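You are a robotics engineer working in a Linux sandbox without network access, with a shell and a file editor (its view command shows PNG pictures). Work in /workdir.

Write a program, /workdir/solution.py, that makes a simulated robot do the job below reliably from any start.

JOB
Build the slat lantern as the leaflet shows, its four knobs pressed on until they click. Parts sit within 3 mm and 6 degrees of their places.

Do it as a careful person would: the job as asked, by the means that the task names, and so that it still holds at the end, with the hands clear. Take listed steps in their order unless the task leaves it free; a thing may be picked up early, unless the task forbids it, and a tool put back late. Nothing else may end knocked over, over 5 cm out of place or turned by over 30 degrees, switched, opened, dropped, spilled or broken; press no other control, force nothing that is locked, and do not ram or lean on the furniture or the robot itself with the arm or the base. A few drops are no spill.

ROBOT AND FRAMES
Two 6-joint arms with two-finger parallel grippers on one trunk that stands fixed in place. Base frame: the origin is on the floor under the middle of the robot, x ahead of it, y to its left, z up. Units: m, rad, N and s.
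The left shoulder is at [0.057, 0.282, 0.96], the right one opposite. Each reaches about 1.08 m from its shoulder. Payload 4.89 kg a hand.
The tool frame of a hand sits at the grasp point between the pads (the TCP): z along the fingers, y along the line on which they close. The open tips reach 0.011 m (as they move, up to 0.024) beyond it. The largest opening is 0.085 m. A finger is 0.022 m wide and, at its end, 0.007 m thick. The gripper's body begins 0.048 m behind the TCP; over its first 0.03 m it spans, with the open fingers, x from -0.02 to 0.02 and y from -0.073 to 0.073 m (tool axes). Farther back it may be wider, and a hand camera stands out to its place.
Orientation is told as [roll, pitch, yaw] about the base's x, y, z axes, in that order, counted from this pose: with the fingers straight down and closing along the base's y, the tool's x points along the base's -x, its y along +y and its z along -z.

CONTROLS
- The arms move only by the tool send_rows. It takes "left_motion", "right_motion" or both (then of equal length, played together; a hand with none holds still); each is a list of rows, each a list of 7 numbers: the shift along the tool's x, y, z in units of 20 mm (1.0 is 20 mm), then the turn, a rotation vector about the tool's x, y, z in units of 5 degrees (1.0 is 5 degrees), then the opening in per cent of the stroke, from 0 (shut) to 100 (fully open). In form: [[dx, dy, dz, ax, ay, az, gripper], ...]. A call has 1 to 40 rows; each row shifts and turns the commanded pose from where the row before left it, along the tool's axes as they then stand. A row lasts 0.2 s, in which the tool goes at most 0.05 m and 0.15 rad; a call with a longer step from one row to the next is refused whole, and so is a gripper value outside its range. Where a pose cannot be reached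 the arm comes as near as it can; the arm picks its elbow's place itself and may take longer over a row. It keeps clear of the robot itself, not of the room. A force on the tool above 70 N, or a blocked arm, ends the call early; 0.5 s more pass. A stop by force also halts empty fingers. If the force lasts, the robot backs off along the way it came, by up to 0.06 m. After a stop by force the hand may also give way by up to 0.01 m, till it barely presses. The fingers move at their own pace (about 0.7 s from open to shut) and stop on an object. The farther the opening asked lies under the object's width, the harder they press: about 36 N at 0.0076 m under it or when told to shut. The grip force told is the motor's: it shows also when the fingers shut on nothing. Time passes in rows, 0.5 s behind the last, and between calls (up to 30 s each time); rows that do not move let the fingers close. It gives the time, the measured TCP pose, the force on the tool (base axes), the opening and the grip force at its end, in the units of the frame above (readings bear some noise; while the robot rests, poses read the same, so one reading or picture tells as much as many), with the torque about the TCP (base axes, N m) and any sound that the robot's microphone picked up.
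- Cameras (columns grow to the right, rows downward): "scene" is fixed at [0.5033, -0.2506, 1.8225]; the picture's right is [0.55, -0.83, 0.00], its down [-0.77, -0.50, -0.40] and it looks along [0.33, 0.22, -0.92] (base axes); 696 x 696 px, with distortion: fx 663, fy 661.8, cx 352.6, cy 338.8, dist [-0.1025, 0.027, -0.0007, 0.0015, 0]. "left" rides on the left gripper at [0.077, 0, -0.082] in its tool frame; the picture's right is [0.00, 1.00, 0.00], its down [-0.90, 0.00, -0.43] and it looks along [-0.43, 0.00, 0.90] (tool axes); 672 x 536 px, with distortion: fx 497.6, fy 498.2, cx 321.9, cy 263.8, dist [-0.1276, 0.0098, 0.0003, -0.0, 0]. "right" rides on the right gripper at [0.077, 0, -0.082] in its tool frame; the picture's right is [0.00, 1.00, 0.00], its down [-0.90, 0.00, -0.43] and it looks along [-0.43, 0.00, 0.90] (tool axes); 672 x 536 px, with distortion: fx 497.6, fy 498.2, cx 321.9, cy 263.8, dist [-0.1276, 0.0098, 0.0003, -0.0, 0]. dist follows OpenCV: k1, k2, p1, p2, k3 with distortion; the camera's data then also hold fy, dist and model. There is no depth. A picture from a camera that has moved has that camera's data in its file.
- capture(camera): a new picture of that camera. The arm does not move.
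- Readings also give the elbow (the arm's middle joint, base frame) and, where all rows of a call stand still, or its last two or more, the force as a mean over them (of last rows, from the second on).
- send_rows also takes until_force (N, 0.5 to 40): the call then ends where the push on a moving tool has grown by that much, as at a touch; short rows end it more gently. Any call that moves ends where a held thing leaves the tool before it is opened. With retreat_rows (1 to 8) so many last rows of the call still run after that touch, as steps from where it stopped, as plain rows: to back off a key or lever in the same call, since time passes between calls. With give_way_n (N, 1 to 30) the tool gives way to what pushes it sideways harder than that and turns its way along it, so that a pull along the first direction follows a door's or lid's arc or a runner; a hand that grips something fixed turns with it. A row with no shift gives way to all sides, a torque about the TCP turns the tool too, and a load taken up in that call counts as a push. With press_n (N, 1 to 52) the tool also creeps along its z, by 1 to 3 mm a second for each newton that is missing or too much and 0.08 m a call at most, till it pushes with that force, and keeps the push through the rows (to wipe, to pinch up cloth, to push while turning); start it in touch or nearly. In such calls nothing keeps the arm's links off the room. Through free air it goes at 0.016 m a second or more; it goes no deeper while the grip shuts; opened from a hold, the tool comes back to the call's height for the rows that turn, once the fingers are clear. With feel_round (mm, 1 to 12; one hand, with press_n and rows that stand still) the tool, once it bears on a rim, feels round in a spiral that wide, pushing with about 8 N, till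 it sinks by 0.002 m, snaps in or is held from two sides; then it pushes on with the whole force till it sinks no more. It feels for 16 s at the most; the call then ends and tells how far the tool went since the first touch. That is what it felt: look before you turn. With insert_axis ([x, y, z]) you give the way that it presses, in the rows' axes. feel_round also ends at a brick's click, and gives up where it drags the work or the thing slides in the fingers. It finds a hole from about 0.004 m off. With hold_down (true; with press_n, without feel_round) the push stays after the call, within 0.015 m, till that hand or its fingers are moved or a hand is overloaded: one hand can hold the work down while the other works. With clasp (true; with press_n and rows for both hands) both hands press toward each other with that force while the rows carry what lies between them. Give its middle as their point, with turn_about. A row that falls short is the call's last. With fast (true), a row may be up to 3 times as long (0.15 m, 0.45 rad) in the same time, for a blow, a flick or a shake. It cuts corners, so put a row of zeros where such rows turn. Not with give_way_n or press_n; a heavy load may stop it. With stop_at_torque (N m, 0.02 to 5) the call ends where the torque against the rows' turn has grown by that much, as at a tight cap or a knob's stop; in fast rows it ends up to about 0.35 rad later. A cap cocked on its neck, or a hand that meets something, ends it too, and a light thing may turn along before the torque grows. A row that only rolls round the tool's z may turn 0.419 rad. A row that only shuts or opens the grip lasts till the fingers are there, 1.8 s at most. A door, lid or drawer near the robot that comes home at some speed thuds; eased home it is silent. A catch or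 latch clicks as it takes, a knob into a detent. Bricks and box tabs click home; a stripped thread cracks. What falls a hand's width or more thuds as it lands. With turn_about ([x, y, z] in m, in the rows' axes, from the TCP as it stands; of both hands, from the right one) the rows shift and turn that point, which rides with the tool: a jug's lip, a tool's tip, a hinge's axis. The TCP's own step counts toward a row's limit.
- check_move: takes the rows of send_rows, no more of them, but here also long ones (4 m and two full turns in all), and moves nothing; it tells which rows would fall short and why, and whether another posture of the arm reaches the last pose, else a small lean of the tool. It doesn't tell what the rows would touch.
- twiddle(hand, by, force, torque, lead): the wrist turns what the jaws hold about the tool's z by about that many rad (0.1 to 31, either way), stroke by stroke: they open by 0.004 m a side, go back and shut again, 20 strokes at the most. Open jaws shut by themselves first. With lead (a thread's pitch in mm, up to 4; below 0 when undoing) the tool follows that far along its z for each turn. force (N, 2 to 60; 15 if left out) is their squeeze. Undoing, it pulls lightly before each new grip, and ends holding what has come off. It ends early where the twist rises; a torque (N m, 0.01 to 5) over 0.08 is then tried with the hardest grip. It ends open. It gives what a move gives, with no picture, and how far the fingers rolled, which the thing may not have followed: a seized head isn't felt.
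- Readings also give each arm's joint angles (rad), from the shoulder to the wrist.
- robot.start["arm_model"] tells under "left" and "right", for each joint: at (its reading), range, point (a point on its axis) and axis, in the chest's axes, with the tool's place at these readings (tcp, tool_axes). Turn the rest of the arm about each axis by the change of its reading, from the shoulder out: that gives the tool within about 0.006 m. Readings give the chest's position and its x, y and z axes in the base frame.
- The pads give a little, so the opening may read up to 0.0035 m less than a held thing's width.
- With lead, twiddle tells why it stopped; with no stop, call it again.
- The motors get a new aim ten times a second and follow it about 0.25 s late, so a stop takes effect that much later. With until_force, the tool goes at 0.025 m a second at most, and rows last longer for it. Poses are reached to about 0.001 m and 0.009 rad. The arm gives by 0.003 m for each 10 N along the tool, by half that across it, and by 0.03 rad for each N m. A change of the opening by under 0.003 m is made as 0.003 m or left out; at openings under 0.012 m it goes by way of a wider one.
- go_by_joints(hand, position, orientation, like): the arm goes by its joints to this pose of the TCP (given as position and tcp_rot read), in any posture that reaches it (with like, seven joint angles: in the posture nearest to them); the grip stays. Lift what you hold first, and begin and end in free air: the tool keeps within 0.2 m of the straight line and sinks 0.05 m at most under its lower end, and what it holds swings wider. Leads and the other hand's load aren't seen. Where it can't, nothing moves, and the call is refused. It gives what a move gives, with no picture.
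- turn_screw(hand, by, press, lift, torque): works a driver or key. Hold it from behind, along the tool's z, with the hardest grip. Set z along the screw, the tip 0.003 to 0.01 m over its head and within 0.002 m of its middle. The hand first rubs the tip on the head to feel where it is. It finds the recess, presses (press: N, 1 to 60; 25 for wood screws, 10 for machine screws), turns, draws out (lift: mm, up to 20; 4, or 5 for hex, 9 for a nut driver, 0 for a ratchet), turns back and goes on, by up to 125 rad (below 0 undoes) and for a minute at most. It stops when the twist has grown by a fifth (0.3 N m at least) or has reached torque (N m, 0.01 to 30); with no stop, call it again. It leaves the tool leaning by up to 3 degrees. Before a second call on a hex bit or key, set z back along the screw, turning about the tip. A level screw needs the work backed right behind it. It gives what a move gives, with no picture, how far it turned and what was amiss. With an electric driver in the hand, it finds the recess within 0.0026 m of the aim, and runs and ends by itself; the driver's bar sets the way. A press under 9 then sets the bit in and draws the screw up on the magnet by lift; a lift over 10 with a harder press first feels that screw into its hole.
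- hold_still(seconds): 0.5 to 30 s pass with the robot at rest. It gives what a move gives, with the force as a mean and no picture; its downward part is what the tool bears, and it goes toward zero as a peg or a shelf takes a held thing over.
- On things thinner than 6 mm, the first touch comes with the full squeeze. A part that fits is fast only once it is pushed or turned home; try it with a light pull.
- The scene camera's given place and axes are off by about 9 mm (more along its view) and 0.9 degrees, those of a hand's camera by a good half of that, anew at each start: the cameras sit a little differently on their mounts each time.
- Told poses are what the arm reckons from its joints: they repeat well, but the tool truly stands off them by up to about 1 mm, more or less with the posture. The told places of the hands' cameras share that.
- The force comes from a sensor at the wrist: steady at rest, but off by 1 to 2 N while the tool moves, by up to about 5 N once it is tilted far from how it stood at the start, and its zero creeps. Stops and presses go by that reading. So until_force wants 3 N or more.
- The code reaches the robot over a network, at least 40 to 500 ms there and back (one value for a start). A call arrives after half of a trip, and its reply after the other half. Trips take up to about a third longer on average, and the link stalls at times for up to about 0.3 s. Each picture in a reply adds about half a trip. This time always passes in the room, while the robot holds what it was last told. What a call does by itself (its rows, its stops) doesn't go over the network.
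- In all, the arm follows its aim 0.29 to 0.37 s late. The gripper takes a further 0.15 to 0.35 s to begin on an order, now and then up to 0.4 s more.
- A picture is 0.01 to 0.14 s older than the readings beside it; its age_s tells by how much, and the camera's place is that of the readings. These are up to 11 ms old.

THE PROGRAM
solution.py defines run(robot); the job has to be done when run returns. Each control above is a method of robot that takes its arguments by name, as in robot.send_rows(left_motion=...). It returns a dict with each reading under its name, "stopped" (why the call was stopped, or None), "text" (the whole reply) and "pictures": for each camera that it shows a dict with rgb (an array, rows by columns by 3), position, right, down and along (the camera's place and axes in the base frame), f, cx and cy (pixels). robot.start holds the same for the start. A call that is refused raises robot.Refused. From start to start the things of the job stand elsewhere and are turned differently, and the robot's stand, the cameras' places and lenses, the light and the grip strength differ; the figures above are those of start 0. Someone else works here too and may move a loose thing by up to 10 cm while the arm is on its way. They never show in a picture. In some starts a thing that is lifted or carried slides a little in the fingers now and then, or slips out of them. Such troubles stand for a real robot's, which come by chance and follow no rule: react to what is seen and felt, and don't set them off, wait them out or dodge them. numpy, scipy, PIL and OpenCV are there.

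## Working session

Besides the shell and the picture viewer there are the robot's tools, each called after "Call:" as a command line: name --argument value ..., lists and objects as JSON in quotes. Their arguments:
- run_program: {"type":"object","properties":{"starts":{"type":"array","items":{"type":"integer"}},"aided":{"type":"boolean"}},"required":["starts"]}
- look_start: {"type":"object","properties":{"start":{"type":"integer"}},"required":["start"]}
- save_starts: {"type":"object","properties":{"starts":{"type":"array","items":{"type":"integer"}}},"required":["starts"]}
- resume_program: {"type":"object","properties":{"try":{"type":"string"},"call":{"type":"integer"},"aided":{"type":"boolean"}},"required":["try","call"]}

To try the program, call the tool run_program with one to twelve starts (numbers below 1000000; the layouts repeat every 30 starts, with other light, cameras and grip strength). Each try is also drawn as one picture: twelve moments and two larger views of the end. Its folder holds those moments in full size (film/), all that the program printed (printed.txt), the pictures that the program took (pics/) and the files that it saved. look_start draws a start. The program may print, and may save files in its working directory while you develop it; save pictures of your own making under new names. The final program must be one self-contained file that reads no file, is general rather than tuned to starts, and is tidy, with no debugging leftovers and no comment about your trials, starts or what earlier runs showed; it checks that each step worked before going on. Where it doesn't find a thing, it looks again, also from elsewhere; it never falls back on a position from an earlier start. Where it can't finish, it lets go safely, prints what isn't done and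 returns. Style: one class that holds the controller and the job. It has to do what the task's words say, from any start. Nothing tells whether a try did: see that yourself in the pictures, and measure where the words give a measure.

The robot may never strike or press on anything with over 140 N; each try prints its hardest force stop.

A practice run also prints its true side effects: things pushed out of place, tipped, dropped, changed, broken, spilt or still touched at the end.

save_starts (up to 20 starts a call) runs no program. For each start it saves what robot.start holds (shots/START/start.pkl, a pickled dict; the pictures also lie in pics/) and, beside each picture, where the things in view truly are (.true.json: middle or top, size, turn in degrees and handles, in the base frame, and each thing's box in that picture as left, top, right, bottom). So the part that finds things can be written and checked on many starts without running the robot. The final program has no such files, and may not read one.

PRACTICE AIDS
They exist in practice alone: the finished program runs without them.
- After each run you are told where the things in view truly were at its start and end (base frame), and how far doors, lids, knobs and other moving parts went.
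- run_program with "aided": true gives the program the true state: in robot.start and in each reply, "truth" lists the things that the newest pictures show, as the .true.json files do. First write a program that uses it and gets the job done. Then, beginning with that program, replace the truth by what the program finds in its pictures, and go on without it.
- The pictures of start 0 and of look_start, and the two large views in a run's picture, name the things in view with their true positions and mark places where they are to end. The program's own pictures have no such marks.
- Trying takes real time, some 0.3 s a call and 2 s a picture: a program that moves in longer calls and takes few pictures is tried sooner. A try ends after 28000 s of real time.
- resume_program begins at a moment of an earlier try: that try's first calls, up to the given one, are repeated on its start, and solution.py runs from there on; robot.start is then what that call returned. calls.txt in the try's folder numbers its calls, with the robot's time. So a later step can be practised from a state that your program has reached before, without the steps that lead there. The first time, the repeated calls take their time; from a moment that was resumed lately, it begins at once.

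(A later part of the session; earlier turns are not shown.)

```bash
cd /workdir; python3 -c "
import pickle,json,numpy as np
for i in range(40):
    s=pickle.load(open(f'shots/{i}/start.pkl','rb'))
    t=json.load(open(f'shots/{i}/pics/000_scene.true.json'))['things']
    print(i,'L',s['left_position'],s['left_tcp_rot'],'R',s['right_position'],s['right_tcp_rot'],'cam',s['pictures']['scene']['position'],s['pictures']['scene']['f'],s['pictures']['scene']['rgb'].shape, s['pictures']['left']['f'],s['pictures']['left']['rgb'].shape)
    for x in t:
        if 'slat' not in x['name']: print('   ',x['name'],x['centre'],x['yaw'],end=';')
    sl=sorted([x for x in t if 'slat' in x['name']],key=lambda x:x['centre'][0])
    print('\n    ',''.join(x['name'][0] for x in sl),sl[0]['centre'],sl[-1]['centre'],sl[0]['yaw'],sl[0]['size'])
"
```

```text
0 L [0.6208, 0.272, 1.0948] [0.0, 0.0, 0.0] R [0.5316, -0.1777, 1.0173] [0.0, 0.0, 0.0] cam [ 0.5033 -0.2506  1.8225] 663.0 (696, 696, 3) 497.6 (536, 672, 3)
    lantern base [0.777, -0.062, 0.754] -17.0;    candle dish [0.785, -0.349, 0.75] 149.0;    pillar candle [0.839, -0.426, 0.775] -113.0;    corner post [0.844, -0.207, 0.83] -88.0;    corner post [0.72, -0.21, 0.83] 2.0;    door post [0.906, -0.205, 0.83] -88.0;    door post [0.782, -0.209, 0.83] 92.0;
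     rtytrytry [0.675, 0.108, 0.765] [0.922, 0.121, 0.765] -87.0 [0.097, 0.006, 0.039]
1 L [0.5852, 0.4238, 1.0582] [0.0, 0.0, 0.0] R [0.6589, -0.2515, 0.9913] [0.0, 0.0, 0.0] cam [0.5184 0.1439 1.8591] 582.7 (696, 696, 3) 497.6 (536, 672, 3)
    lantern base [0.755, 0.034, 0.754] -106.0;    candle dish [0.694, -0.392, 0.75] 61.0;    pillar candle [0.827, -0.218, 0.775] -71.0;    corner post [0.856, -0.105, 0.83] -90.0;    corner post [0.732, -0.105, 0.83] 0.0;    door post [0.918, -0.105, 0.83] -90.0;    door post [0.794, -0.105, 0.83] 90.0;
     rtytrytry [0.736, 0.227, 0.765] [0.983, 0.238, 0.765] -87.0 [0.097, 0.006, 0.039]
2 L [0.5298, 0.1836, 1.0233] [-0.002, -0.002, 0.0] R [0.5786, -0.2554, 0.9974] [0.0, 0.0, -0.002] cam [ 0.5641 -0.1279  1.8906] 593.3 (696, 696, 3) 497.6 (536, 672, 3)
    lantern base [0.893, -0.127, 0.754] 44.0;    candle dish [0.932, -0.587, 0.75] -48.0;    pillar candle [0.758, -0.459, 0.775] 142.0;    corner post [0.856, -0.305, 0.83] -90.0;    corner post [0.732, -0.305, 0.83] 0.0;    door post [0.918, -0.305, 0.83] -90.0;    door post [0.794, -0.305, 0.83] 90.0;
     rtytrytry [0.759, 0.081, 0.765] [1.007, 0.085, 0.765] -89.0 [0.097, 0.006, 0.039]
3 L [0.6196, 0.3702, 1.071] [0.0, -0.002, 0.0] R [0.5941, -0.2386, 1.04] [0.0, 0.0, 0.0] cam [0.6379 0.1795 1.8645] 616.0 (696, 696, 3) 497.6 (536, 672, 3)
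    lantern base [0.928, 0.008, 0.754] 93.0;    candle dish [0.995, -0.339, 0.75] -23.0;    pillar candle [0.777, -0.399, 0.775] 38.0;    corner post [0.85, -0.157, 0.83] -84.0;    corner post [0.727, -0.17, 0.83] 6.0;    door post [0.911, -0.15, 0.83] -84.0;    door post [0.788, -0.163, 0.83] 96.0;
     rtytrytry [0.684, 0.178, 0.765] [0.931, 0.197, 0.765] -86.0 [0.097, 0.006, 0.039]
4 L [0.582, 0.3449, 1.0799] [0.0, 0.0, 0.0] R [0.5487, -0.117, 1.0928] [0.0, -0.002, 0.0] cam [0.6343 0.0283 1.8141] 726.4 (696, 696, 3) 497.6 (536, 672, 3)
    lantern base [0.82, 0.022, 0.754] -89.0;    candle dish [0.681, 0.02, 0.75] 144.0;    pillar candle [0.983, 0.063, 0.775] -127.0;    corner post [0.877, -0.112, 0.83] -86.0;    corner post [0.753, -0.122, 0.83] 4.0;    door post [0.939, -0.107, 0.83] -86.0;    door post [0.815, -0.117, 0.83] 94.0;
     rtytrytry [0.753, 0.261, 0.765] [0.995, 0.207, 0.765] -103.0 [0.097, 0.006, 0.039]
5 L [0.5777, 0.1911, 1.0562] [0.0, 0.0, 0.0] R [0.6448, -0.3064, 1.024] [0.0, 0.0, 0.0] cam [ 0.5086 -0.039   1.8134] 616.3 (696, 696, 3) 497.6 (536, 672, 3)
    lantern base [0.863, -0.064, 0.754] 17.0;    candle dish [0.794, -0.37, 0.75] -4.0;    pillar candle [0.66, -0.479, 0.775] -86.0;    corner post [0.846, -0.275, 0.83] -101.0;    corner post [0.725, -0.251, 0.83] -11.0;    door post [0.907, -0.287, 0.83] -101.0;    door post [0.786, -0.263, 0.83] 79.0;
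     rtytrytry [0.699, 0.133, 0.765] [0.947, 0.153, 0.765] -86.0 [0.097, 0.006, 0.039]
6 L [0.6015, 0.2046, 1.0376] [0.0, 0.0, 0.002] R [0.6819, -0.369, 1.0845] [-0.003, -0.004, 0.002] cam [ 0.6219 -0.075   1.8516] 600.8 (696, 696, 3) 497.6 (536, 672, 3)
    lantern base [0.895, -0.064, 0.754] -17.0;    candle dish [0.967, -0.311, 0.75] 35.0;    pillar candle [0.743, -0.096, 0.775] 48.0;    corner post [0.841, -0.213, 0.83] -86.0;    corner post [0.717, -0.222, 0.83] 4.0;    door post [0.903, -0.209, 0.83] -86.0;    door post [0.779, -0.218, 0.83] 94.0;
     rtytrytry [0.681, 0.116, 0.765] [0.924, 0.169, 0.765] -78.0 [0.097, 0.006, 0.039]
7 L [0.5327, 0.1734, 1.0364] [0.0, 0.0, 0.0] R [0.5992, -0.301, 0.9916] [0.0, 0.0, 0.0] cam [ 0.6411 -0.4318  1.7941] 593.0 (696, 696, 3) 497.6 (536, 672, 3)
    lantern base [0.888, -0.135, 0.754] -175.0;    candle dish [0.723, -0.388, 0.75] -78.0;    pillar candle [0.835, -0.563, 0.775] -30.0;    corner post [0.858, -0.275, 0.83] -80.0;    corner post [0.736, -0.297, 0.83] 10.0;    door post [0.919, -0.264, 0.83] -80.0;    door post [0.797, -0.286, 0.83] 100.0;
     rtytrytry [0.676, 0.052, 0.765] [0.924, 0.044, 0.765] -92.0 [0.097, 0.006, 0.039]
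8 L [0.6058, 0.3689, 1.0131] [0.0, 0.0, 0.0] R [0.5532, -0.094, 1.054] [-0.002, 0.0, 0.0] cam [0.6255 0.1641 1.8731] 637.5 (696, 696, 3) 497.6 (536, 672, 3)
    lantern base [0.81, 0.088, 0.754] 84.0;    candle dish [0.998, 0.066, 0.75] -98.0;    pillar candle [0.651, -0.118, 0.775] 171.0;    corner post [0.865, -0.097, 0.83] -82.0;    corner post [0.742, -0.115, 0.83] 8.0;    door post [0.926, -0.088, 0.83] -82.0;    door post [0.803, -0.106, 0.83] 98.0;
     rtytrytry [0.664, 0.245, 0.765] [0.912, 0.249, 0.765] -89.0 [0.097, 0.006, 0.039]
9 L [0.6946, 0.3577, 1.01] [0.0, 0.0, 0.0] R [0.6223, -0.189, 1.0134] [0.0, 0.0, 0.0] cam [ 0.637  -0.5412  1.5321] 606.3 (696, 696, 3) 497.6 (536, 672, 3)
    lantern base [0.776, -0.038, 0.754] 140.0;    candle dish [0.752, -0.287, 0.75] 88.0;    pillar candle [0.984, -0.03, 0.775] 145.0;    corner post [0.926, -0.193, 0.83] -92.0;    corner post [0.802, -0.189, 0.83] -2.0;    door post [0.988, -0.195, 0.83] -92.0;    door post [0.864, -0.191, 0.83] 88.0;
     rtytrytry [0.699, 0.166, 0.765] [0.947, 0.157, 0.765] -92.0 [0.097, 0.006, 0.039]
10 L [0.5167, 0.2166, 1.07] [0.0, 0.0, 0.0] R [0.5933, -0.2594, 0.9898] [0.0, 0.0, 0.0] cam [0.5733 0.074  1.8517] 599.0 (696, 696, 3) 497.6 (536, 672, 3)
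    lantern base [0.776, -0.046, 0.754] -118.0;    candle dish [0.757, -0.377, 0.75] 68.0;    pillar candle [0.986, -0.104, 0.775] -71.0;    corner post [0.81, -0.215, 0.83] -90.0;    corner post [0.686, -0.215, 0.83] 0.0;    door post [0.872, -0.216, 0.83] -90.0;    door post [0.748, -0.215, 0.83] 90.0;
     rtytrytry [0.702, 0.183, 0.765] [0.95, 0.188, 0.765] -89.0 [0.097, 0.006, 0.039]
11 L [0.5517, 0.3678, 1.0412] [0.0, 0.0, 0.0] R [0.5853, -0.1066, 1.0931] [0.0, 0.0, 0.0] cam [ 0.6249 -0.1734  1.8525] 654.1 (696, 696, 3) 497.6 (536, 672, 3)
    lantern base [0.775, 0.076, 0.754] -175.0;    candle dish [0.79, -0.222, 0.75] -71.0;    pillar candle [0.671, -0.198, 0.775] 33.0;    corner post [0.89, -0.115, 0.83] -84.0;    corner post [0.767, -0.127, 0.83] 6.0;    door post [0.952, -0.109, 0.83] -84.0;    door post [0.829, -0.121, 0.83] 96.0;
     rtytrytry [0.754, 0.252, 0.765] [1.002, 0.249, 0.765] -91.0 [0.097, 0.006, 0.039]
12 L [0.5124, 0.2278, 1.074] [0.0, 0.0, 0.0] R [0.532, -0.1776, 0.9941] [-0.002, 0.0, 0.002] cam [ 0.5269 -0.0913  1.8511] 507.7 (696, 696, 3) 497.6 (536, 672, 3)
    lantern base [0.743, -0.063, 0.754] 85.0;    candle dish [0.922, -0.15, 0.75] 122.0;    pillar candle [0.734, -0.568, 0.775] -63.0;    corner post [0.857, -0.31, 0.83] -110.0;    corner post [0.741, -0.267, 0.83] -20.0;    door post [0.916, -0.331, 0.83] -110.0;    door post [0.799, -0.288, 0.83] 70.0;
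     rtytrytry [0.659, 0.133, 0.765] [0.906, 0.122, 0.765] -93.0 [0.097, 0.006, 0.039]
13 L [0.6604, 0.2541, 1.0081] [0.0, 0.0, 0.0] R [0.5609, -0.3463, 1.0254] [0.0, 0.002, 0.002] cam [ 0.6286 -0.2706  1.8024] 593.9 (696, 696, 3) 497.6 (536, 672, 3)
    lantern base [0.809, -0.13, 0.754] -85.0;    candle dish [0.86, -0.369, 0.75] 68.0;    pillar candle [0.914, -0.457, 0.775] 134.0;    corner post [0.851, -0.27, 0.83] -84.0;    corner post [0.728, -0.283, 0.83] 6.0;    door post [0.913, -0.264, 0.83] -84.0;    door post [0.79, -0.276, 0.83] 96.0;
     rtytrytry [0.674, 0.041, 0.765] [0.921, 0.025, 0.765] -94.0 [0.097, 0.006, 0.039]
14 L [0.6347, 0.3259, 1.0205] [0.0, -0.002, -0.002] R [0.6685, -0.2605, 1.0156] [0.0, -0.002, 0.0] cam [0.5323 0.8697 1.0812] 652.4 (696, 696, 3) 497.6 (536, 672, 3)
    lantern base [0.81, -0.059, 0.754] -84.0;    candle dish [0.646, -0.214, 0.75] -31.0;    pillar candle [0.802, -0.31, 0.775] -11.0;    corner post [0.871, -0.206, 0.83] -89.0;    corner post [0.747, -0.207, 0.83] 1.0;    door post [0.933, -0.205, 0.83] -89.0;    door post [0.809, -0.207, 0.83] 91.0;
     rtytrytry [0.738, 0.11, 0.765] [0.986, 0.101, 0.765] -92.0 [0.097, 0.006, 0.039]
15 L [0.5444, 0.1356, 1.0939] [-0.002, -0.002, 0.002] R [0.5417, -0.3307, 1.0687] [0.0, 0.0, 0.0] cam [ 0.5237 -0.1436  1.8774] 584.1 (696, 696, 3) 497.6 (536, 672, 3)
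    lantern base [0.778, -0.145, 0.754] 22.0;    candle dish [0.909, -0.452, 0.75] 116.0;    pillar candle [0.805, -0.55, 0.775] -113.0;    corner post [0.929, -0.307, 0.83] -77.0;    corner post [0.808, -0.333, 0.83] 13.0;    door post [0.989, -0.293, 0.83] -77.0;    door post [0.868, -0.32, 0.83] 103.0;
     rtytrytry [0.669, 0.072, 0.765] [0.917, 0.077, 0.765] -89.0 [0.097, 0.006, 0.039]
16 L [0.585, 0.3684, 1.0373] [0.0, 0.0, -0.002] R [0.4351, -0.5464, 1.0374] [0.0, 0.0, 0.0] cam [ 0.4168 -0.1441  1.9611] 761.1 (696, 696, 3) 497.6 (536, 672, 3)
    lantern base [0.825, 0.076, 0.754] -79.0;    candle dish [1.037, -0.205, 0.75] -104.0;    pillar candle [0.726, -0.189, 0.775] -30.0;    corner post [0.857, -0.114, 0.83] -91.0;    corner post [0.733, -0.113, 0.83] -1.0;    door post [0.919, -0.115, 0.83] -91.0;    door post [0.795, -0.114, 0.83] 89.0;
     rtytrytry [0.699, 0.249, 0.765] [0.942, 0.296, 0.765] -79.0 [0.097, 0.006, 0.039]
17 L [0.5294, 0.3017, 1.0286] [0.0, 0.0, 0.0] R [0.6736, -0.1753, 0.989] [0.0, 0.0, 0.0] cam [ 0.6328 -0.2774  1.8108] 656.3 (696, 696, 3) 497.6 (536, 672, 3)
    lantern base [0.886, 0.027, 0.754] 92.0;    candle dish [0.748, -0.008, 0.75] 135.0;    pillar candle [0.851, -0.452, 0.775] 136.0;    corner post [0.945, -0.2, 0.83] -102.0;    corner post [0.824, -0.174, 0.83] -12.0;    door post [1.005, -0.213, 0.83] -102.0;    door post [0.884, -0.187, 0.83] 78.0;
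     rtytrytry [0.71, 0.203, 0.765] [0.958, 0.197, 0.765] -92.0 [0.097, 0.006, 0.039]
18 L [0.571, 0.3652, 1.0731] [0.0, 0.0, 0.0] R [0.5374, -0.1613, 1.0623] [0.0, 0.0, 0.0] cam [0.552  0.2127 1.8753] 628.5 (696, 696, 3) 497.6 (536, 672, 3)
    lantern base [0.854, 0.082, 0.754] 93.0;    candle dish [1.041, -0.225, 0.75] -32.0;    pillar candle [0.87, -0.214, 0.775] -58.0;    corner post [0.906, -0.105, 0.83] -90.0;    corner post [0.782, -0.105, 0.83] 0.0;    door post [0.968, -0.105, 0.83] -90.0;    door post [0.844, -0.105, 0.83] 90.0;
     rtytrytry [0.71, 0.293, 0.765] [0.955, 0.25, 0.765] -100.0 [0.097, 0.006, 0.039]
19 L [0.6526, 0.2875, 1.0122] [-0.002, 0.0, 0.0] R [0.6277, -0.2489, 1.0142] [0.0, 0.0, 0.002] cam [0.4675 0.0257 1.752 ] 613.7 (696, 696, 3) 497.6 (536, 672, 3)
    lantern base [0.828, 0.036, 0.754] -73.0;    candle dish [0.686, -0.316, 0.75] 164.0;    pillar candle [0.867, -0.331, 0.775] 54.0;    corner post [0.915, -0.143, 0.83] -94.0;    corner post [0.791, -0.135, 0.83] -4.0;    door post [0.976, -0.147, 0.83] -94.0;    door post [0.853, -0.139, 0.83] 86.0;
     rtytrytry [0.734, 0.211, 0.765] [0.982, 0.215, 0.765] -89.0 [0.097, 0.006, 0.039]
20 L [0.5413, 0.3278, 1.0363] [0.0, 0.002, 0.002] R [0.5177, -0.2139, 0.9887] [0.0, 0.0, 0.0] cam [0.613  0.8651 1.4308] 613.3 (696, 696, 3) 497.6 (536, 672, 3)
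    lantern base [0.942, -0.029, 0.754] 89.0;    candle dish [0.797, 0.081, 0.75] 0.0;    pillar candle [0.751, -0.337, 0.775] 23.0;    corner post [0.912, -0.177, 0.83] -100.0;    corner post [0.79, -0.155, 0.83] -10.0;    door post [0.973, -0.188, 0.83] -100.0;    door post [0.851, -0.166, 0.83] 80.0;
     rtytrytry [0.653, 0.214, 0.765] [0.9, 0.196, 0.765] -94.0 [0.097, 0.006, 0.039]
21 L [0.5871, 0.2974, 1.0717] [0.0, -0.001, 0.0] R [0.6949, -0.3166, 1.0358] [0.0, 0.002, 0.001] cam [0.5672 0.0772 1.8704] 621.1 (696, 696, 3) 497.6 (536, 672, 3)
    lantern base [0.819, -0.009, 0.754] -105.0;    candle dish [0.668, -0.044, 0.75] -116.0;    pillar candle [0.982, -0.246, 0.775] 40.0;    corner post [0.788, -0.223, 0.83] -82.0;    corner post [0.665, -0.239, 0.83] 8.0;    door post [0.849, -0.215, 0.83] -82.0;    door post [0.726, -0.231, 0.83] 98.0;
     rtytrytry [0.701, 0.155, 0.765] [0.949, 0.155, 0.765] -90.0 [0.097, 0.006, 0.039]
22 L [0.6537, 0.3649, 0.9884] [0.0, 0.0, 0.0] R [0.5913, -0.2547, 1.0255] [0.0, 0.0, 0.0] cam [0.6417 0.3984 1.7785] 631.7 (696, 696, 3) 497.6 (536, 672, 3)
    lantern base [0.794, 0.008, 0.754] -128.0;    candle dish [0.69, -0.365, 0.75] 117.0;    pillar candle [0.995, -0.146, 0.775] -25.0;    corner post [0.829, -0.169, 0.83] -91.0;    corner post [0.705, -0.167, 0.83] -1.0;    door post [0.891, -0.169, 0.83] -91.0;    door post [0.767, -0.168, 0.83] 89.0;
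     rtytrytry [0.748, 0.228, 0.765] [0.995, 0.224, 0.765] -91.0 [0.097, 0.006, 0.039]
23 L [0.6881, 0.2714, 1.0431] [-0.002, 0.0, 0.002] R [0.4983, -0.256, 1.0694] [0.0, 0.002, 0.0] cam [ 0.3523 -0.0994  2.2155] 716.0 (696, 696, 3) 497.6 (536, 672, 3)
    lantern base [0.771, -0.094, 0.754] -87.0;    candle dish [0.665, -0.521, 0.75] -50.0;    pillar candle [0.908, -0.571, 0.775] -67.0;    corner post [0.884, -0.253, 0.83] -84.0;    corner post [0.761, -0.265, 0.83] 6.0;    door post [0.946, -0.247, 0.83] -84.0;    door post [0.823, -0.259, 0.83] 96.0;
     rtytrytry [0.69, 0.091, 0.765] [0.933, 0.141, 0.765] -78.0 [0.097, 0.006, 0.039]
24 L [0.5304, 0.1816, 0.9933] [0.0, 0.0, 0.0] R [0.6336, -0.226, 1.024] [0.0, 0.001, -0.002] cam [ 0.5228 -0.1936  1.8434] 615.0 (696, 696, 3) 497.6 (536, 672, 3)
    lantern base [0.768, -0.028, 0.754] 5.0;    candle dish [0.967, -0.263, 0.75] 70.0;    pillar candle [0.811, -0.369, 0.775] 79.0;    corner post [0.898, -0.182, 0.83] -91.0;    corner post [0.774, -0.179, 0.83] -1.0;    door post [0.96, -0.183, 0.83] -91.0;    door post [0.836, -0.18, 0.83] 89.0;
     rtytrytry [0.752, 0.156, 0.765] [0.999, 0.14, 0.765] -94.0 [0.097, 0.006, 0.039]
25 L [0.5308, 0.1804, 0.9882] [0.0, 0.0, 0.0] R [0.6721, -0.2682, 1.0182] [0.0, 0.0, 0.0] cam [0.5617 0.078  1.8147] 602.5 (696, 696, 3) 497.6 (536, 672, 3)
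    lantern base [0.91, -0.125, 0.754] -103.0;    candle dish [0.686, -0.177, 0.75] 45.0;    pillar candle [0.987, -0.445, 0.775] 116.0;    corner post [0.856, -0.305, 0.83] -90.0;    corner post [0.732, -0.305, 0.83] 0.0;    door post [0.918, -0.305, 0.83] -90.0;    door post [0.794, -0.305, 0.83] 90.0;
     rtytrytry [0.701, 0.055, 0.765] [0.949, 0.055, 0.765] -90.0 [0.097, 0.006, 0.039]
26 L [0.6058, 0.2958, 1.0277] [0.0, 0.0, 0.0] R [0.635, -0.1317, 1.024] [0.0, 0.0, 0.0] cam [0.571  0.3083 1.8621] 593.7 (696, 696, 3) 497.6 (536, 672, 3)
    lantern base [0.842, 0.1, 0.754] 178.0;    candle dish [0.694, 0.137, 0.75] 66.0;    pillar candle [0.78, -0.036, 0.775] 13.0;    corner post [0.834, -0.122, 0.83] -79.0;    corner post [0.712, -0.147, 0.83] 11.0;    door post [0.895, -0.11, 0.83] -79.0;    door post [0.773, -0.135, 0.83] 101.0;
     rtytrytry [0.701, 0.255, 0.765] [0.949, 0.255, 0.765] -90.0 [0.097, 0.006, 0.039]
27 L [0.6366, 0.3762, 1.031] [0.0, 0.0, 0.002] R [0.544, -0.1342, 1.0554] [0.0, 0.0, 0.0] cam [ 0.5526 -0.2389  1.8342] 632.7 (696, 696, 3) 497.6 (536, 672, 3)
    lantern base [0.865, 0.003, 0.754] 88.0;    candle dish [0.706, 0.084, 0.75] 60.0;    pillar candle [1.031, -0.362, 0.775] 120.0;    corner post [0.847, -0.163, 0.83] -88.0;    corner post [0.723, -0.168, 0.83] 2.0;    door post [0.909, -0.161, 0.83] -88.0;    door post [0.785, -0.166, 0.83] 92.0;
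     rtytrytry [0.698, 0.2, 0.765] [0.942, 0.24, 0.765] -81.0 [0.097, 0.006, 0.039]
28 L [0.5682, 0.1974, 1.0473] [0.0, 0.0, 0.002] R [0.523, -0.3234, 0.9997] [0.0, 0.0, 0.002] cam [ 0.4229 -0.4752  2.1265] 855.6 (696, 696, 3) 497.6 (536, 672, 3)
    lantern base [0.779, -0.132, 0.754] 18.0;    candle dish [0.883, -0.538, 0.75] -29.0;    pillar candle [0.978, -0.073, 0.775] 145.0;    corner post [0.866, -0.311, 0.83] -98.0;    corner post [0.744, -0.294, 0.83] -8.0;    door post [0.928, -0.319, 0.83] -98.0;    door post [0.805, -0.302, 0.83] 82.0;
     rtytrytry [0.731, 0.079, 0.765] [0.978, 0.062, 0.765] -94.0 [0.097, 0.006, 0.039]
29 L [0.6753, 0.2315, 1.0109] [-0.002, 0.0, -0.002] R [0.5818, -0.2191, 1.0371] [0.0, 0.0, 0.0] cam [0.2669 0.7961 1.8669] 855.6 (696, 696, 3) 497.6 (536, 672, 3)
    lantern base [0.827, -0.035, 0.754] 35.0;    candle dish [0.944, -0.36, 0.75] 67.0;    pillar candle [0.669, -0.283, 0.775] 100.0;    corner post [0.899, -0.214, 0.83] -94.0;    corner post [0.775, -0.206, 0.83] -4.0;    door post [0.961, -0.218, 0.83] -94.0;    door post [0.837, -0.21, 0.83] 86.0;
     rtytrytry [0.68, 0.163, 0.765] [0.924, 0.203, 0.765] -81.0 [0.097, 0.006, 0.039]
30 L [0.5458, 0.2809, 1.0835] [0.0, 0.0, 0.0] R [0.543, -0.2847, 1.0762] [0.0, 0.0, 0.0] cam [0.4392 0.8658 1.8766] 855.6 (696, 696, 3) 497.6 (536, 672, 3)
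    lantern base [0.777, -0.062, 0.754] -17.0;    candle dish [0.785, -0.349, 0.75] 149.0;    pillar candle [0.839, -0.426, 0.775] -113.0;    corner post [0.844, -0.207, 0.83] -88.0;    corner post [0.72, -0.21, 0.83] 2.0;    door post [0.906, -0.205, 0.83] -88.0;    door post [0.782, -0.209, 0.83] 92.0;
     rtytrytry [0.675, 0.108, 0.765] [0.922, 0.121, 0.765] -87.0 [0.097, 0.006, 0.039]
31 L [0.6597, 0.4399, 1.0673] [0.0, 0.0, 0.0] R [0.546, -0.1266, 1.0653] [0.0, 0.0, 0.0] cam [0.6456 0.3053 1.8607] 652.7 (696, 696, 3) 497.6 (536, 672, 3)
    lantern base [0.755, 0.034, 0.754] -106.0;    candle dish [0.694, -0.392, 0.75] 61.0;    pillar candle [0.827, -0.218, 0.775] -71.0;    corner post [0.856, -0.105, 0.83] -90.0;    corner post [0.732, -0.105, 0.83] 0.0;    door post [0.918, -0.105, 0.83] -90.0;    door post [0.794, -0.105, 0.83] 90.0;
     rtytrytry [0.736, 0.227, 0.765] [0.983, 0.238, 0.765] -87.0 [0.097, 0.006, 0.039]
32 L [0.5942, 0.2165, 1.0425] [0.0, -0.002, 0.002] R [0.627, -0.3807, 1.0719] [-0.002, 0.002, 0.0] cam [0.5761 0.0855 1.8702] 632.8 (696, 696, 3) 497.6 (536, 672, 3)
    lantern base [0.893, -0.126, 0.754] 44.0;    candle dish [0.932, -0.586, 0.75] -48.0;    pillar candle [0.758, -0.458, 0.775] 142.0;    corner post [0.856, -0.305, 0.83] -90.0;    corner post [0.732, -0.305, 0.83] 0.0;    door post [0.918, -0.305, 0.83] -90.0;    door post [0.794, -0.305, 0.83] 90.0;
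     rtytrytry [0.759, 0.081, 0.765] [1.007, 0.086, 0.765] -89.0 [0.097, 0.006, 0.039]
33 L [0.5388, 0.3026, 1.0502] [0.0, 0.002, 0.0] R [0.5426, -0.1396, 1.0612] [0.0, 0.0, 0.0] cam [0.3779 0.2371 2.1556] 808.2 (696, 696, 3) 497.6 (536, 672, 3)
    lantern base [0.928, 0.008, 0.754] 93.0;    candle dish [0.995, -0.339, 0.75] -23.0;    pillar candle [0.777, -0.399, 0.775] 38.0;    corner post [0.85, -0.157, 0.83] -84.0;    corner post [0.727, -0.17, 0.83] 6.0;    door post [0.911, -0.15, 0.83] -84.0;    door post [0.788, -0.163, 0.83] 96.0;
     rtytrytry [0.684, 0.178, 0.765] [0.931, 0.197, 0.765] -86.0 [0.097, 0.006, 0.039]
34 L [0.5206, 0.3224, 0.9876] [-0.002, 0.0, 0.0] R [0.5383, -0.1557, 1.0239] [0.0, 0.0, 0.0] cam [0.575  0.1757 1.8116] 597.5 (696, 696, 3) 497.6 (536, 672, 3)
    lantern base [0.82, 0.022, 0.754] -89.0;    candle dish [0.681, 0.02, 0.75] 144.0;    pillar candle [0.983, 0.063, 0.775] -127.0;    corner post [0.877, -0.112, 0.83] -86.0;    corner post [0.753, -0.122, 0.83] 4.0;    door post [0.939, -0.108, 0.83] -86.0;    door post [0.815, -0.117, 0.83] 94.0;
     rtytrytry [0.754, 0.261, 0.765] [0.995, 0.206, 0.765] -103.0 [0.097, 0.006, 0.039]
35 L [0.6846, 0.2989, 0.9931] [0.0, 0.0, 0.0] R [0.3807, -0.6236, 1.0461] [0.0, 0.0, 0.0] cam [ 0.5135 -0.0613  1.9766] 657.7 (696, 696, 3) 497.6 (536, 672, 3)
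    lantern base [0.863, -0.064, 0.754] 17.0;    candle dish [0.794, -0.37, 0.75] -4.0;    pillar candle [0.66, -0.479, 0.775] -86.0;    corner post [0.846, -0.276, 0.83] -101.0;    corner post [0.725, -0.252, 0.83] -11.0;    door post [0.907, -0.287, 0.83] -101.0;    door post [0.785, -0.264, 0.83] 79.0;
     rtytrytry [0.699, 0.133, 0.765] [0.947, 0.152, 0.765] -86.0 [0.097, 0.006, 0.039]
36 L [0.5265, 0.1917, 1.0875] [0.004, 0.002, 0.002] R [0.5689, -0.2097, 0.9942] [0.0, 0.0, 0.0] cam [0.4264 0.0598 2.1689] 810.1 (696, 696, 3) 497.6 (536, 672, 3)
    lantern base [0.895, -0.064, 0.754] -17.0;    candle dish [0.967, -0.311, 0.75] 35.0;    pillar candle [0.743, -0.097, 0.775] 48.0;    corner post [0.841, -0.214, 0.83] -86.0;    corner post [0.717, -0.222, 0.83] 4.0;    door post [0.903, -0.209, 0.83] -86.0;    door post [0.779, -0.218, 0.83] 94.0;
     rtytrytry [0.681, 0.116, 0.765] [0.924, 0.169, 0.765] -78.0 [0.097, 0.006, 0.039]
37 L [0.6058, 0.2454, 1.0285] [0.0, 0.002, 0.002] R [0.5922, -0.3011, 1.0245] [0.0, 0.0, 0.002] cam [ 0.6275 -0.2728  1.8344] 653.4 (696, 696, 3) 497.6 (536, 672, 3)
    lantern base [0.888, -0.135, 0.754] -175.0;    candle dish [0.723, -0.388, 0.75] -78.0;    pillar candle [0.835, -0.563, 0.775] -30.0;    corner post [0.858, -0.276, 0.83] -80.0;    corner post [0.736, -0.298, 0.83] 10.0;    door post [0.919, -0.265, 0.83] -80.0;    door post [0.797, -0.287, 0.83] 100.0;
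     rtytrytry [0.676, 0.052, 0.765] [0.924, 0.044, 0.765] -92.0 [0.097, 0.006, 0.039]
38 L [0.7057, 0.3901, 1.0004] [0.0, 0.0, 0.0] R [0.5388, -0.1551, 1.0057] [0.0, 0.0, 0.0] cam [0.6396 0.2721 1.8667] 640.8 (696, 696, 3) 497.6 (536, 672, 3)
    lantern base [0.81, 0.088, 0.754] 84.0;    candle dish [0.998, 0.066, 0.75] -98.0;    pillar candle [0.651, -0.118, 0.775] 171.0;    corner post [0.865, -0.097, 0.83] -82.0;    corner post [0.742, -0.115, 0.83] 8.0;    door post [0.926, -0.088, 0.83] -82.0;    door post [0.803, -0.106, 0.83] 98.0;
     rtytrytry [0.664, 0.245, 0.765] [0.912, 0.249, 0.765] -89.0 [0.097, 0.006, 0.039]
39 L [0.5264, 0.1927, 1.0795] [0.0, 0.0, 0.0] R [0.5938, -0.2816, 1.0768] [0.0, 0.0, 0.0] cam [ 0.6306 -0.1033  1.7676] 591.6 (696, 696, 3) 497.6 (536, 672, 3)
    lantern base [0.776, -0.038, 0.754] 140.0;    candle dish [0.752, -0.287, 0.75] 88.0;    pillar candle [0.984, -0.03, 0.775] 145.0;    corner post [0.926, -0.193, 0.83] -92.0;    corner post [0.802, -0.189, 0.83] -2.0;    door post [0.988, -0.195, 0.83] -92.0;    door post [0.864, -0.191, 0.83] 88.0;
     rtytrytry [0.699, 0.166, 0.765] [0.947, 0.157, 0.765] -92.0 [0.097, 0.006, 0.039]
```

```bash
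cd /workdir; python3 -c "
import cv2,numpy as np
ims=[cv2.imread(f'shots/{i}/pics/000_scene.png') for i in [9,14,20,29,23,16]]
cv2.imwrite('tmp/b.png',np.vstack([np.hstack(ims[:3]),np.hstack(ims[3:])]))
"; cat shots/0/pics/000_left.true.json | python3 -c "import json,sys; print(set(x['name'] for x in json.load(sys.stdin)['things']))"; cat shots/*/pics/*.true.json | grep -o '"name": "[a-z ]*"' | sort | uniq -c
```

```text
{'door post', 'yellow slat', 'candle dish', 'corner post', 'teal slat', 'pillar candle', 'red slat', 'lantern base'}
    120 "name": "candle dish"
    240 "name": "corner post"
    240 "name": "door post"
    120 "name": "lantern base"
    120 "name": "pillar candle"
    360 "name": "red slat"
    360 "name": "teal slat"
    360 "name": "yellow slat"
```

View /workdir/tmp/b.png

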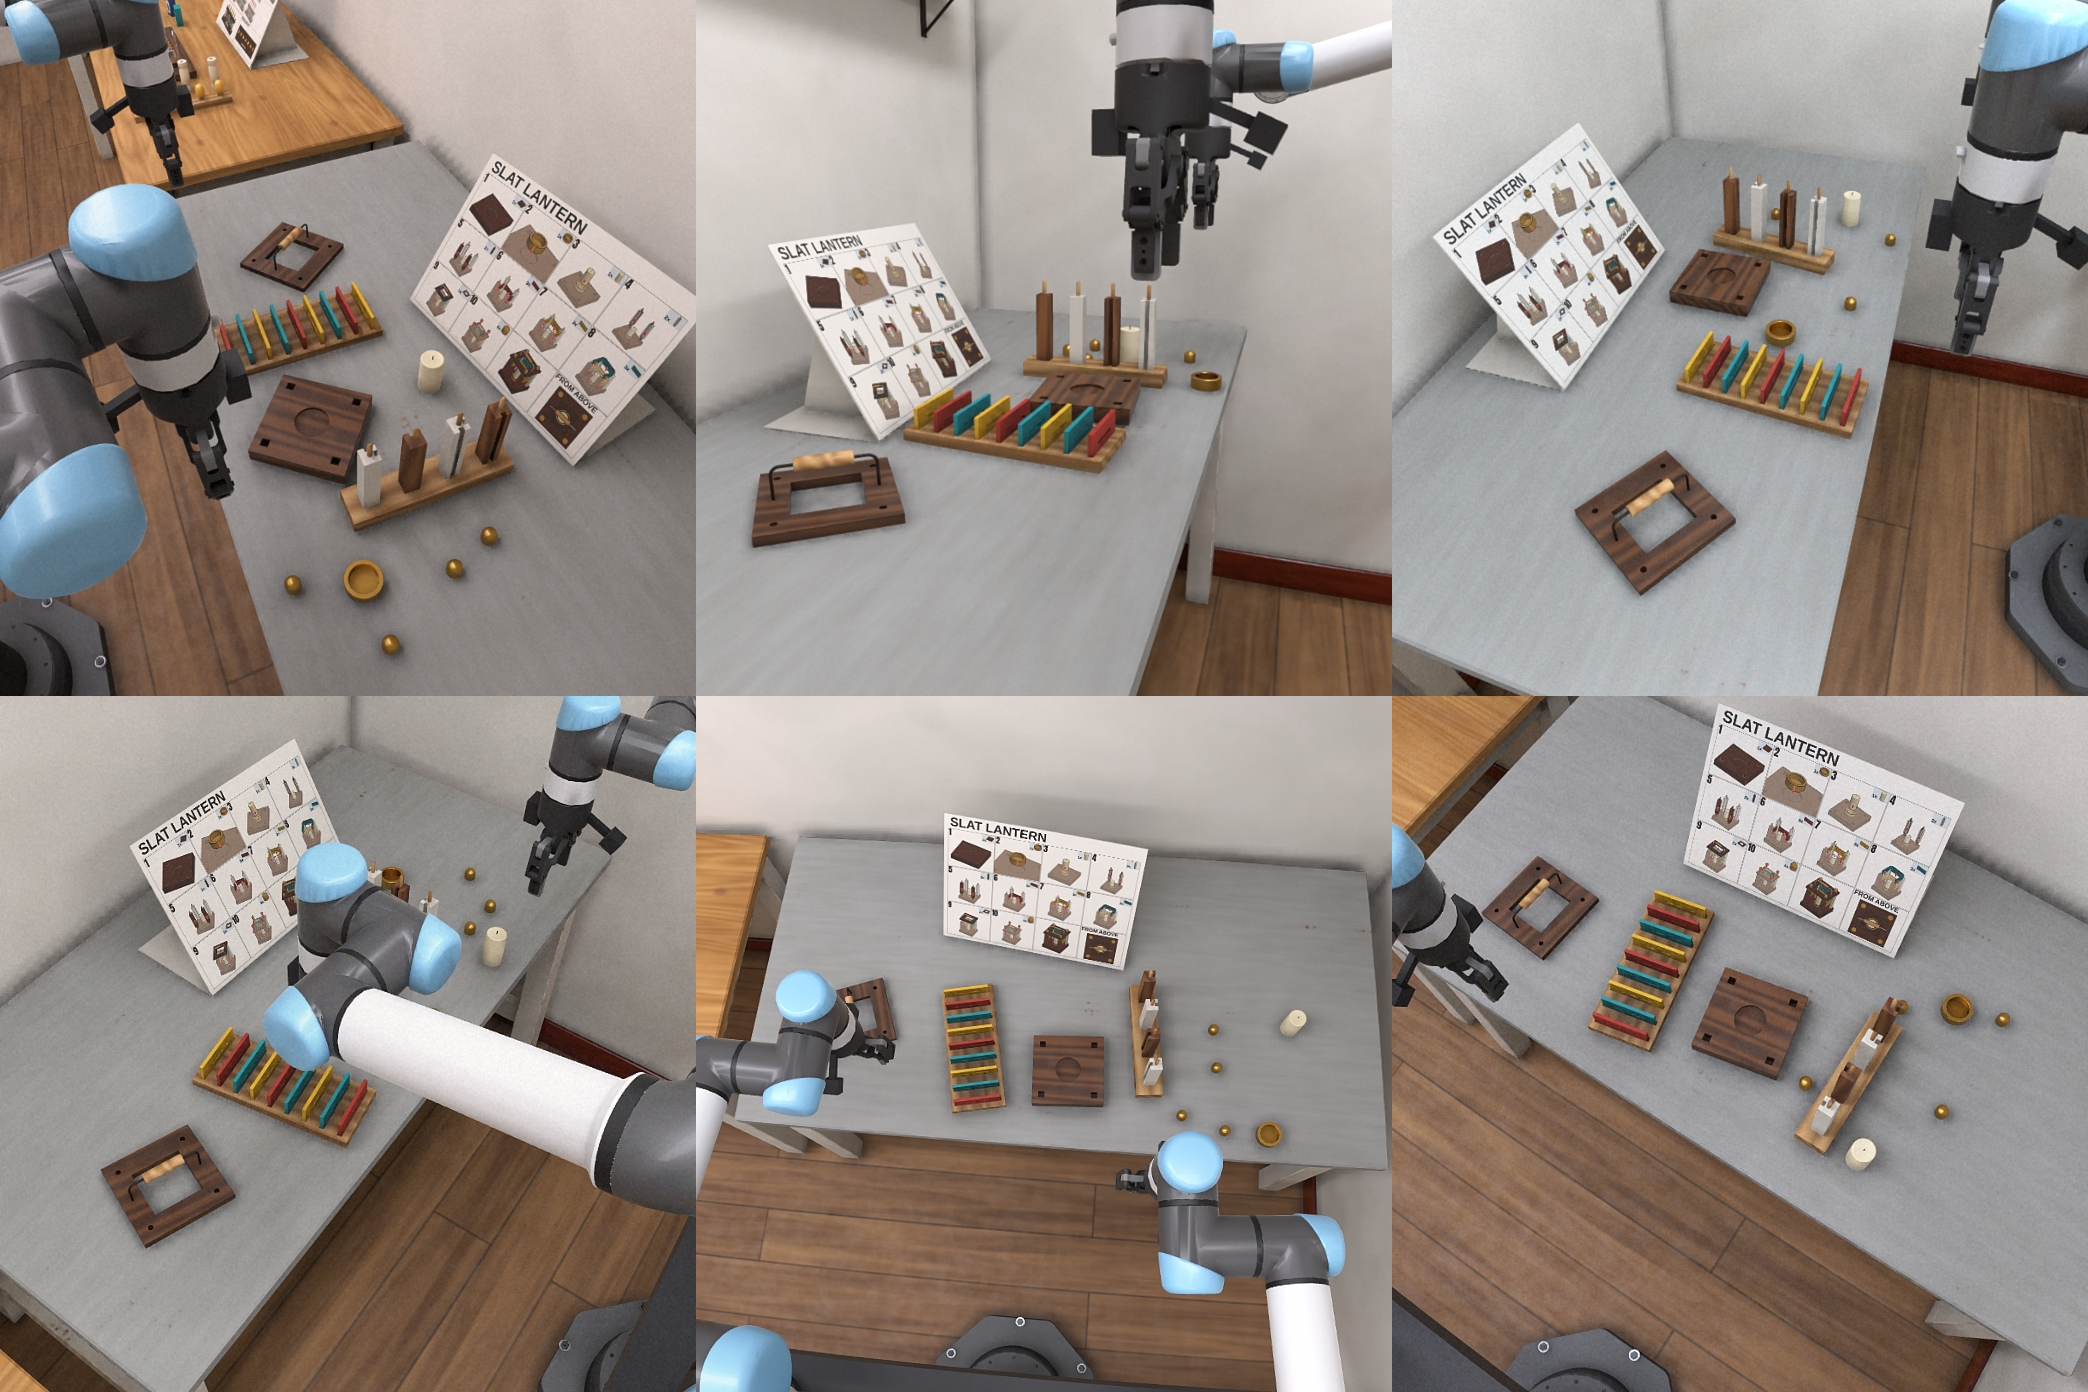

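```bash
mkdir -p /workdir/dev; cd /workdir/dev; cat > util.py <<'EOF'
import numpy as np, cv2, json, pickle, glob, os
def loadpic(path):
    path=path.replace('.png','').replace('.json','')
    d=json.load(open(path+'.json'))
    d={k:(np.array(v,float) if isinstance(v,list) else v) for k,v in d.items()}
    d['rgb']=cv2.imread(path+'.png')[:,:,::-1].copy()
    return d
def Kd(p): return np.array([[p['f'],0,p['cx']],[0,p['fy'],p['cy']],[0,0,1.]]),np.array(p['dist'],float)
def Rc(p): return np.column_stack([p['right'],p['down'],p['along']])
def ray(p,uv):
    K,d=Kd(p); uv=np.array(uv,float).reshape(-1,1,2)
    n=cv2.undistortPointsIter(uv,K,d,None,None,(3,30,1e-9)).reshape(-1,2)
    return np.c_[n,np.ones(len(n))]@Rc(p).T
def onz(p,uv,z):
    r=ray(p,uv); o=np.array(p['position'])
    return o+r*((z-o[2])/r[:,2])[:,None]
def proj(p,X):
    K,d=Kd(p); c=(np.array(X,float).reshape(-1,3)-p['position'])@Rc(p)
    return cv2.projectPoints(c,np.zeros(3),np.zeros(3),K,d)[0].reshape(-1,2)
def mosaic(ims,n,out,scale=1):
    ims=[cv2.imread(i) if isinstance(i,str) else i for i in ims]
    h=max(i.shape[0] for i in ims); w=max(i.shape[1] for i in ims)
    rows=(len(ims)+n-1)//n
    M=np.zeros((rows*h,n*w,3),np.uint8)
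    for k,i in enumerate(ims): M[k//n*h:k//n*h+i.shape[0],k%n*w:k%n*w+i.shape[1]]=i
    if scale!=1: M=cv2.resize(M,None,fx=scale,fy=scale,interpolation=cv2.INTER_AREA if scale<1 else cv2.INTER_CUBIC)
    cv2.imwrite(out,M)
EOF
python3 -c "
from util import *
p=loadpic('../shots/0/pics/000_scene')
b=onz(p,[[324,231],[509,362]],0.742);print(b)
d=(b[1]-b[0]);d/=np.linalg.norm(d)
for bb,uv in zip(b,[[378,84],[604,225]]):
    r=ray(p,uv)[0];o=p['position'];t=(bb-o)@d/(r@d);print(o+t*r)
print('frame',onz(p,[[133,217],[197,180],[241,230],[178,276]],0.752))
print('knobs',onz(p,[[490,537],[559,545],[518,408],[600,377]],0.752))
print('table',onz(p,[[228,35],[130,370],[500,610],[690,290]],0.74))
"

```

```text
[[ 1.0546765   0.17901747  0.742     ]
 [ 1.01042934 -0.24555751  0.742     ]]
[1.20601631 0.16324556 1.00447964]
[ 1.18725413 -0.26398533  0.96937803]
frame [[0.8732204  0.50604019 0.752     ]
 [1.01032499 0.45570739 0.752     ]
 [0.96465757 0.30918002 0.752     ]
 [0.82043152 0.34659121 0.752     ]]
knobs [[ 0.7266435  -0.36238163  0.752     ]
 [ 0.77487339 -0.46091356  0.752     ]
 [ 0.93985308 -0.29832656  0.752     ]
 [ 1.06879381 -0.39302385  0.752     ]]
table [[ 1.37525537  0.66815759  0.74      ]
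 [ 0.62986739  0.30445116  0.74      ]
 [ 0.640708   -0.43128927  0.74      ]
 [ 1.33123612 -0.46682601  0.74      ]]
```

```bash
cd /workdir/dev; cat > ex_lib.py <<'EOF'
import numpy as np, time, pickle, json
from scipy.spatial.transform import Rotation as Rot
R0=np.diag([-1.,1,-1])
def rpy2R(r): return Rot.from_euler('xyz',r).as_matrix()@R0
def Rz(a): return Rot.from_rotvec([0,0,a]).as_matrix()
def Ry(a): return Rot.from_rotvec([0,a,0]).as_matrix()
def Rx(a): return Rot.from_rotvec([a,0,0]).as_matrix()
D=np.pi/180
def tool(yaw=0,tilt=0,roll=0): return Rz(yaw*D)@Ry(-tilt*D)@Rx(roll*D)@R0
CAM=np.array([0.077,0,-0.082])
CAMR=np.array([[0,1,0],[-0.9026,0,-0.4305],[-0.4305,0,0.9026]]).T
class Ex:
    def __init__(s,robot):
        s.r=robot; s.last=robot.start; s.cmd={}; s.g={}
        for h in('left','right'):
            s.sync(h); s.g[h]=min(100,s.last[h+'_grip_width']/0.085*100)
    def pose(s,h): return np.array(s.last[h+'_position']),rpy2R(s.last[h+'_tcp_rot'])
    def sync(s,h): s.cmd[h]=s.pose(h)
    def rows(s,h,wps,g=None,step=0.04,rot=0.14):
        p,R=s.cmd[h]; rows=[]
        if g is not None: s.g[h]=g
        for P,Q in wps:
            P=np.array(P,float); Q=R if Q is None else Q
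            rv=Rot.from_matrix(R.T@Q).as_rotvec()
            n=int(max(1,np.ceil(np.linalg.norm(P-p)/step),np.ceil(np.linalg.norm(rv)/rot)))
            dp=(P-p)/n; dR=Rot.from_rotvec(rv/n).as_matrix()
            for i in range(n):
                rows.append([*map(float,R.T@dp/0.02),*map(float,rv/n/(5*D)),float(s.g[h])]); R=R@dR
            p=P
        s.cmd[h]=(p,R)
        return rows
    def send(s,h,rows,**kw):
        for i in range(0,len(rows),40):
            s.last=s.r.send_rows(**{h+'_motion':rows[i:i+40]},**kw)
            if s.last['stopped']:
                print('STOP',s.last['stopped']); s.sync(h); break
        return s.last
    def go(s,h,*wps,g=None,step=0.04,rot=0.14,still=0,**kw):
        rows=s.rows(h,wps,g,step,rot)+[[0,0,0,0,0,0,float(s.g[h])]]*still
        s.send(h,rows,**kw)
        p,R=s.pose(h)
        print(h,'t',s.last['t'],'at',p,'err mm',np.round((p-s.cmd[h][0])*1e3,1),np.round(Rot.from_matrix(R@s.cmd[h][1].T).as_rotvec()/D,2),'F',s.last[h+'_contact_force'],'T',s.last[h+'_wrist_torque'],'w',s.last[h+'_grip_width'],s.last[h+'_gripper_force'],list(s.last.get('pictures',{})))
        return s.last
    def view(s,X,dist,R,uv=(0,0)):
        d=R@CAMR@np.array([uv[0],uv[1],1.]); d/=np.linalg.norm(d)
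        return np.array(X)-dist*d-R@CAM,R
    def cap(s,c):
        s.last=s.r.capture(camera=c); return s.last['pictures'][c]
EOF
cat > ex1.py <<'EOF'
def run(robot):
    e=Ex(robot)
    print([k for k in dir(robot) if not k.startswith('_')])
    t0=time.time()
    r=e.go('left',([0.75,0.2,1.05],tool(-10,20)))
    print(r['text']); print(r.keys(),time.time()-t0)
    r=robot.check_move(left_motion=[[-10,0,0,0,0,0,100]]); print(r)
    o=np.array([1.0547,0.179,0.742]); u=np.array([1.0104,-0.2456,0.742])-o; v=np.array([0.164,-0.017,0.245])
    for a,b in[(.15,.75),(.4,.75),(.62,.75),(.85,.75),(.87,.45),(.62,.45),(.38,.45),(.13,.45),(.13,.17),(.38,.17),(.62,.17),(.85,.17)]:
        X=o+a*u+b*v
        P,R=e.view(X,0.2 if b>0.3 else 0.22,tool(-12 if a<.5 else -15,25 if b>.3 else 12),(0,-0.1))
        h='left' if a<.5 else 'right'
        if a>.5: P,R=e.view(X,0.2 if b>0.3 else 0.25,tool(12,25 if b>.3 else 14),(0,-0.1))
        oh='right' if h=='left' else 'left'
        if e.cmd[oh][0][0]>0.7:
            e.go(oh,(e.cmd[oh][0]+[-.05,0,0.06],None),([0.62,0.35 if oh=='left' else -0.35,1.05],tool()))
        e.go(h,(P+[-0.02,0,0.04],R),(P,R),still=2)
        t0=time.time(); e.cap(h); print('cap',time.time()-t0,a,b)
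    print(e.last['text'])
EOF
cat ex_lib.py ex1.py > ../solution.py
```

```text
(no output)
```

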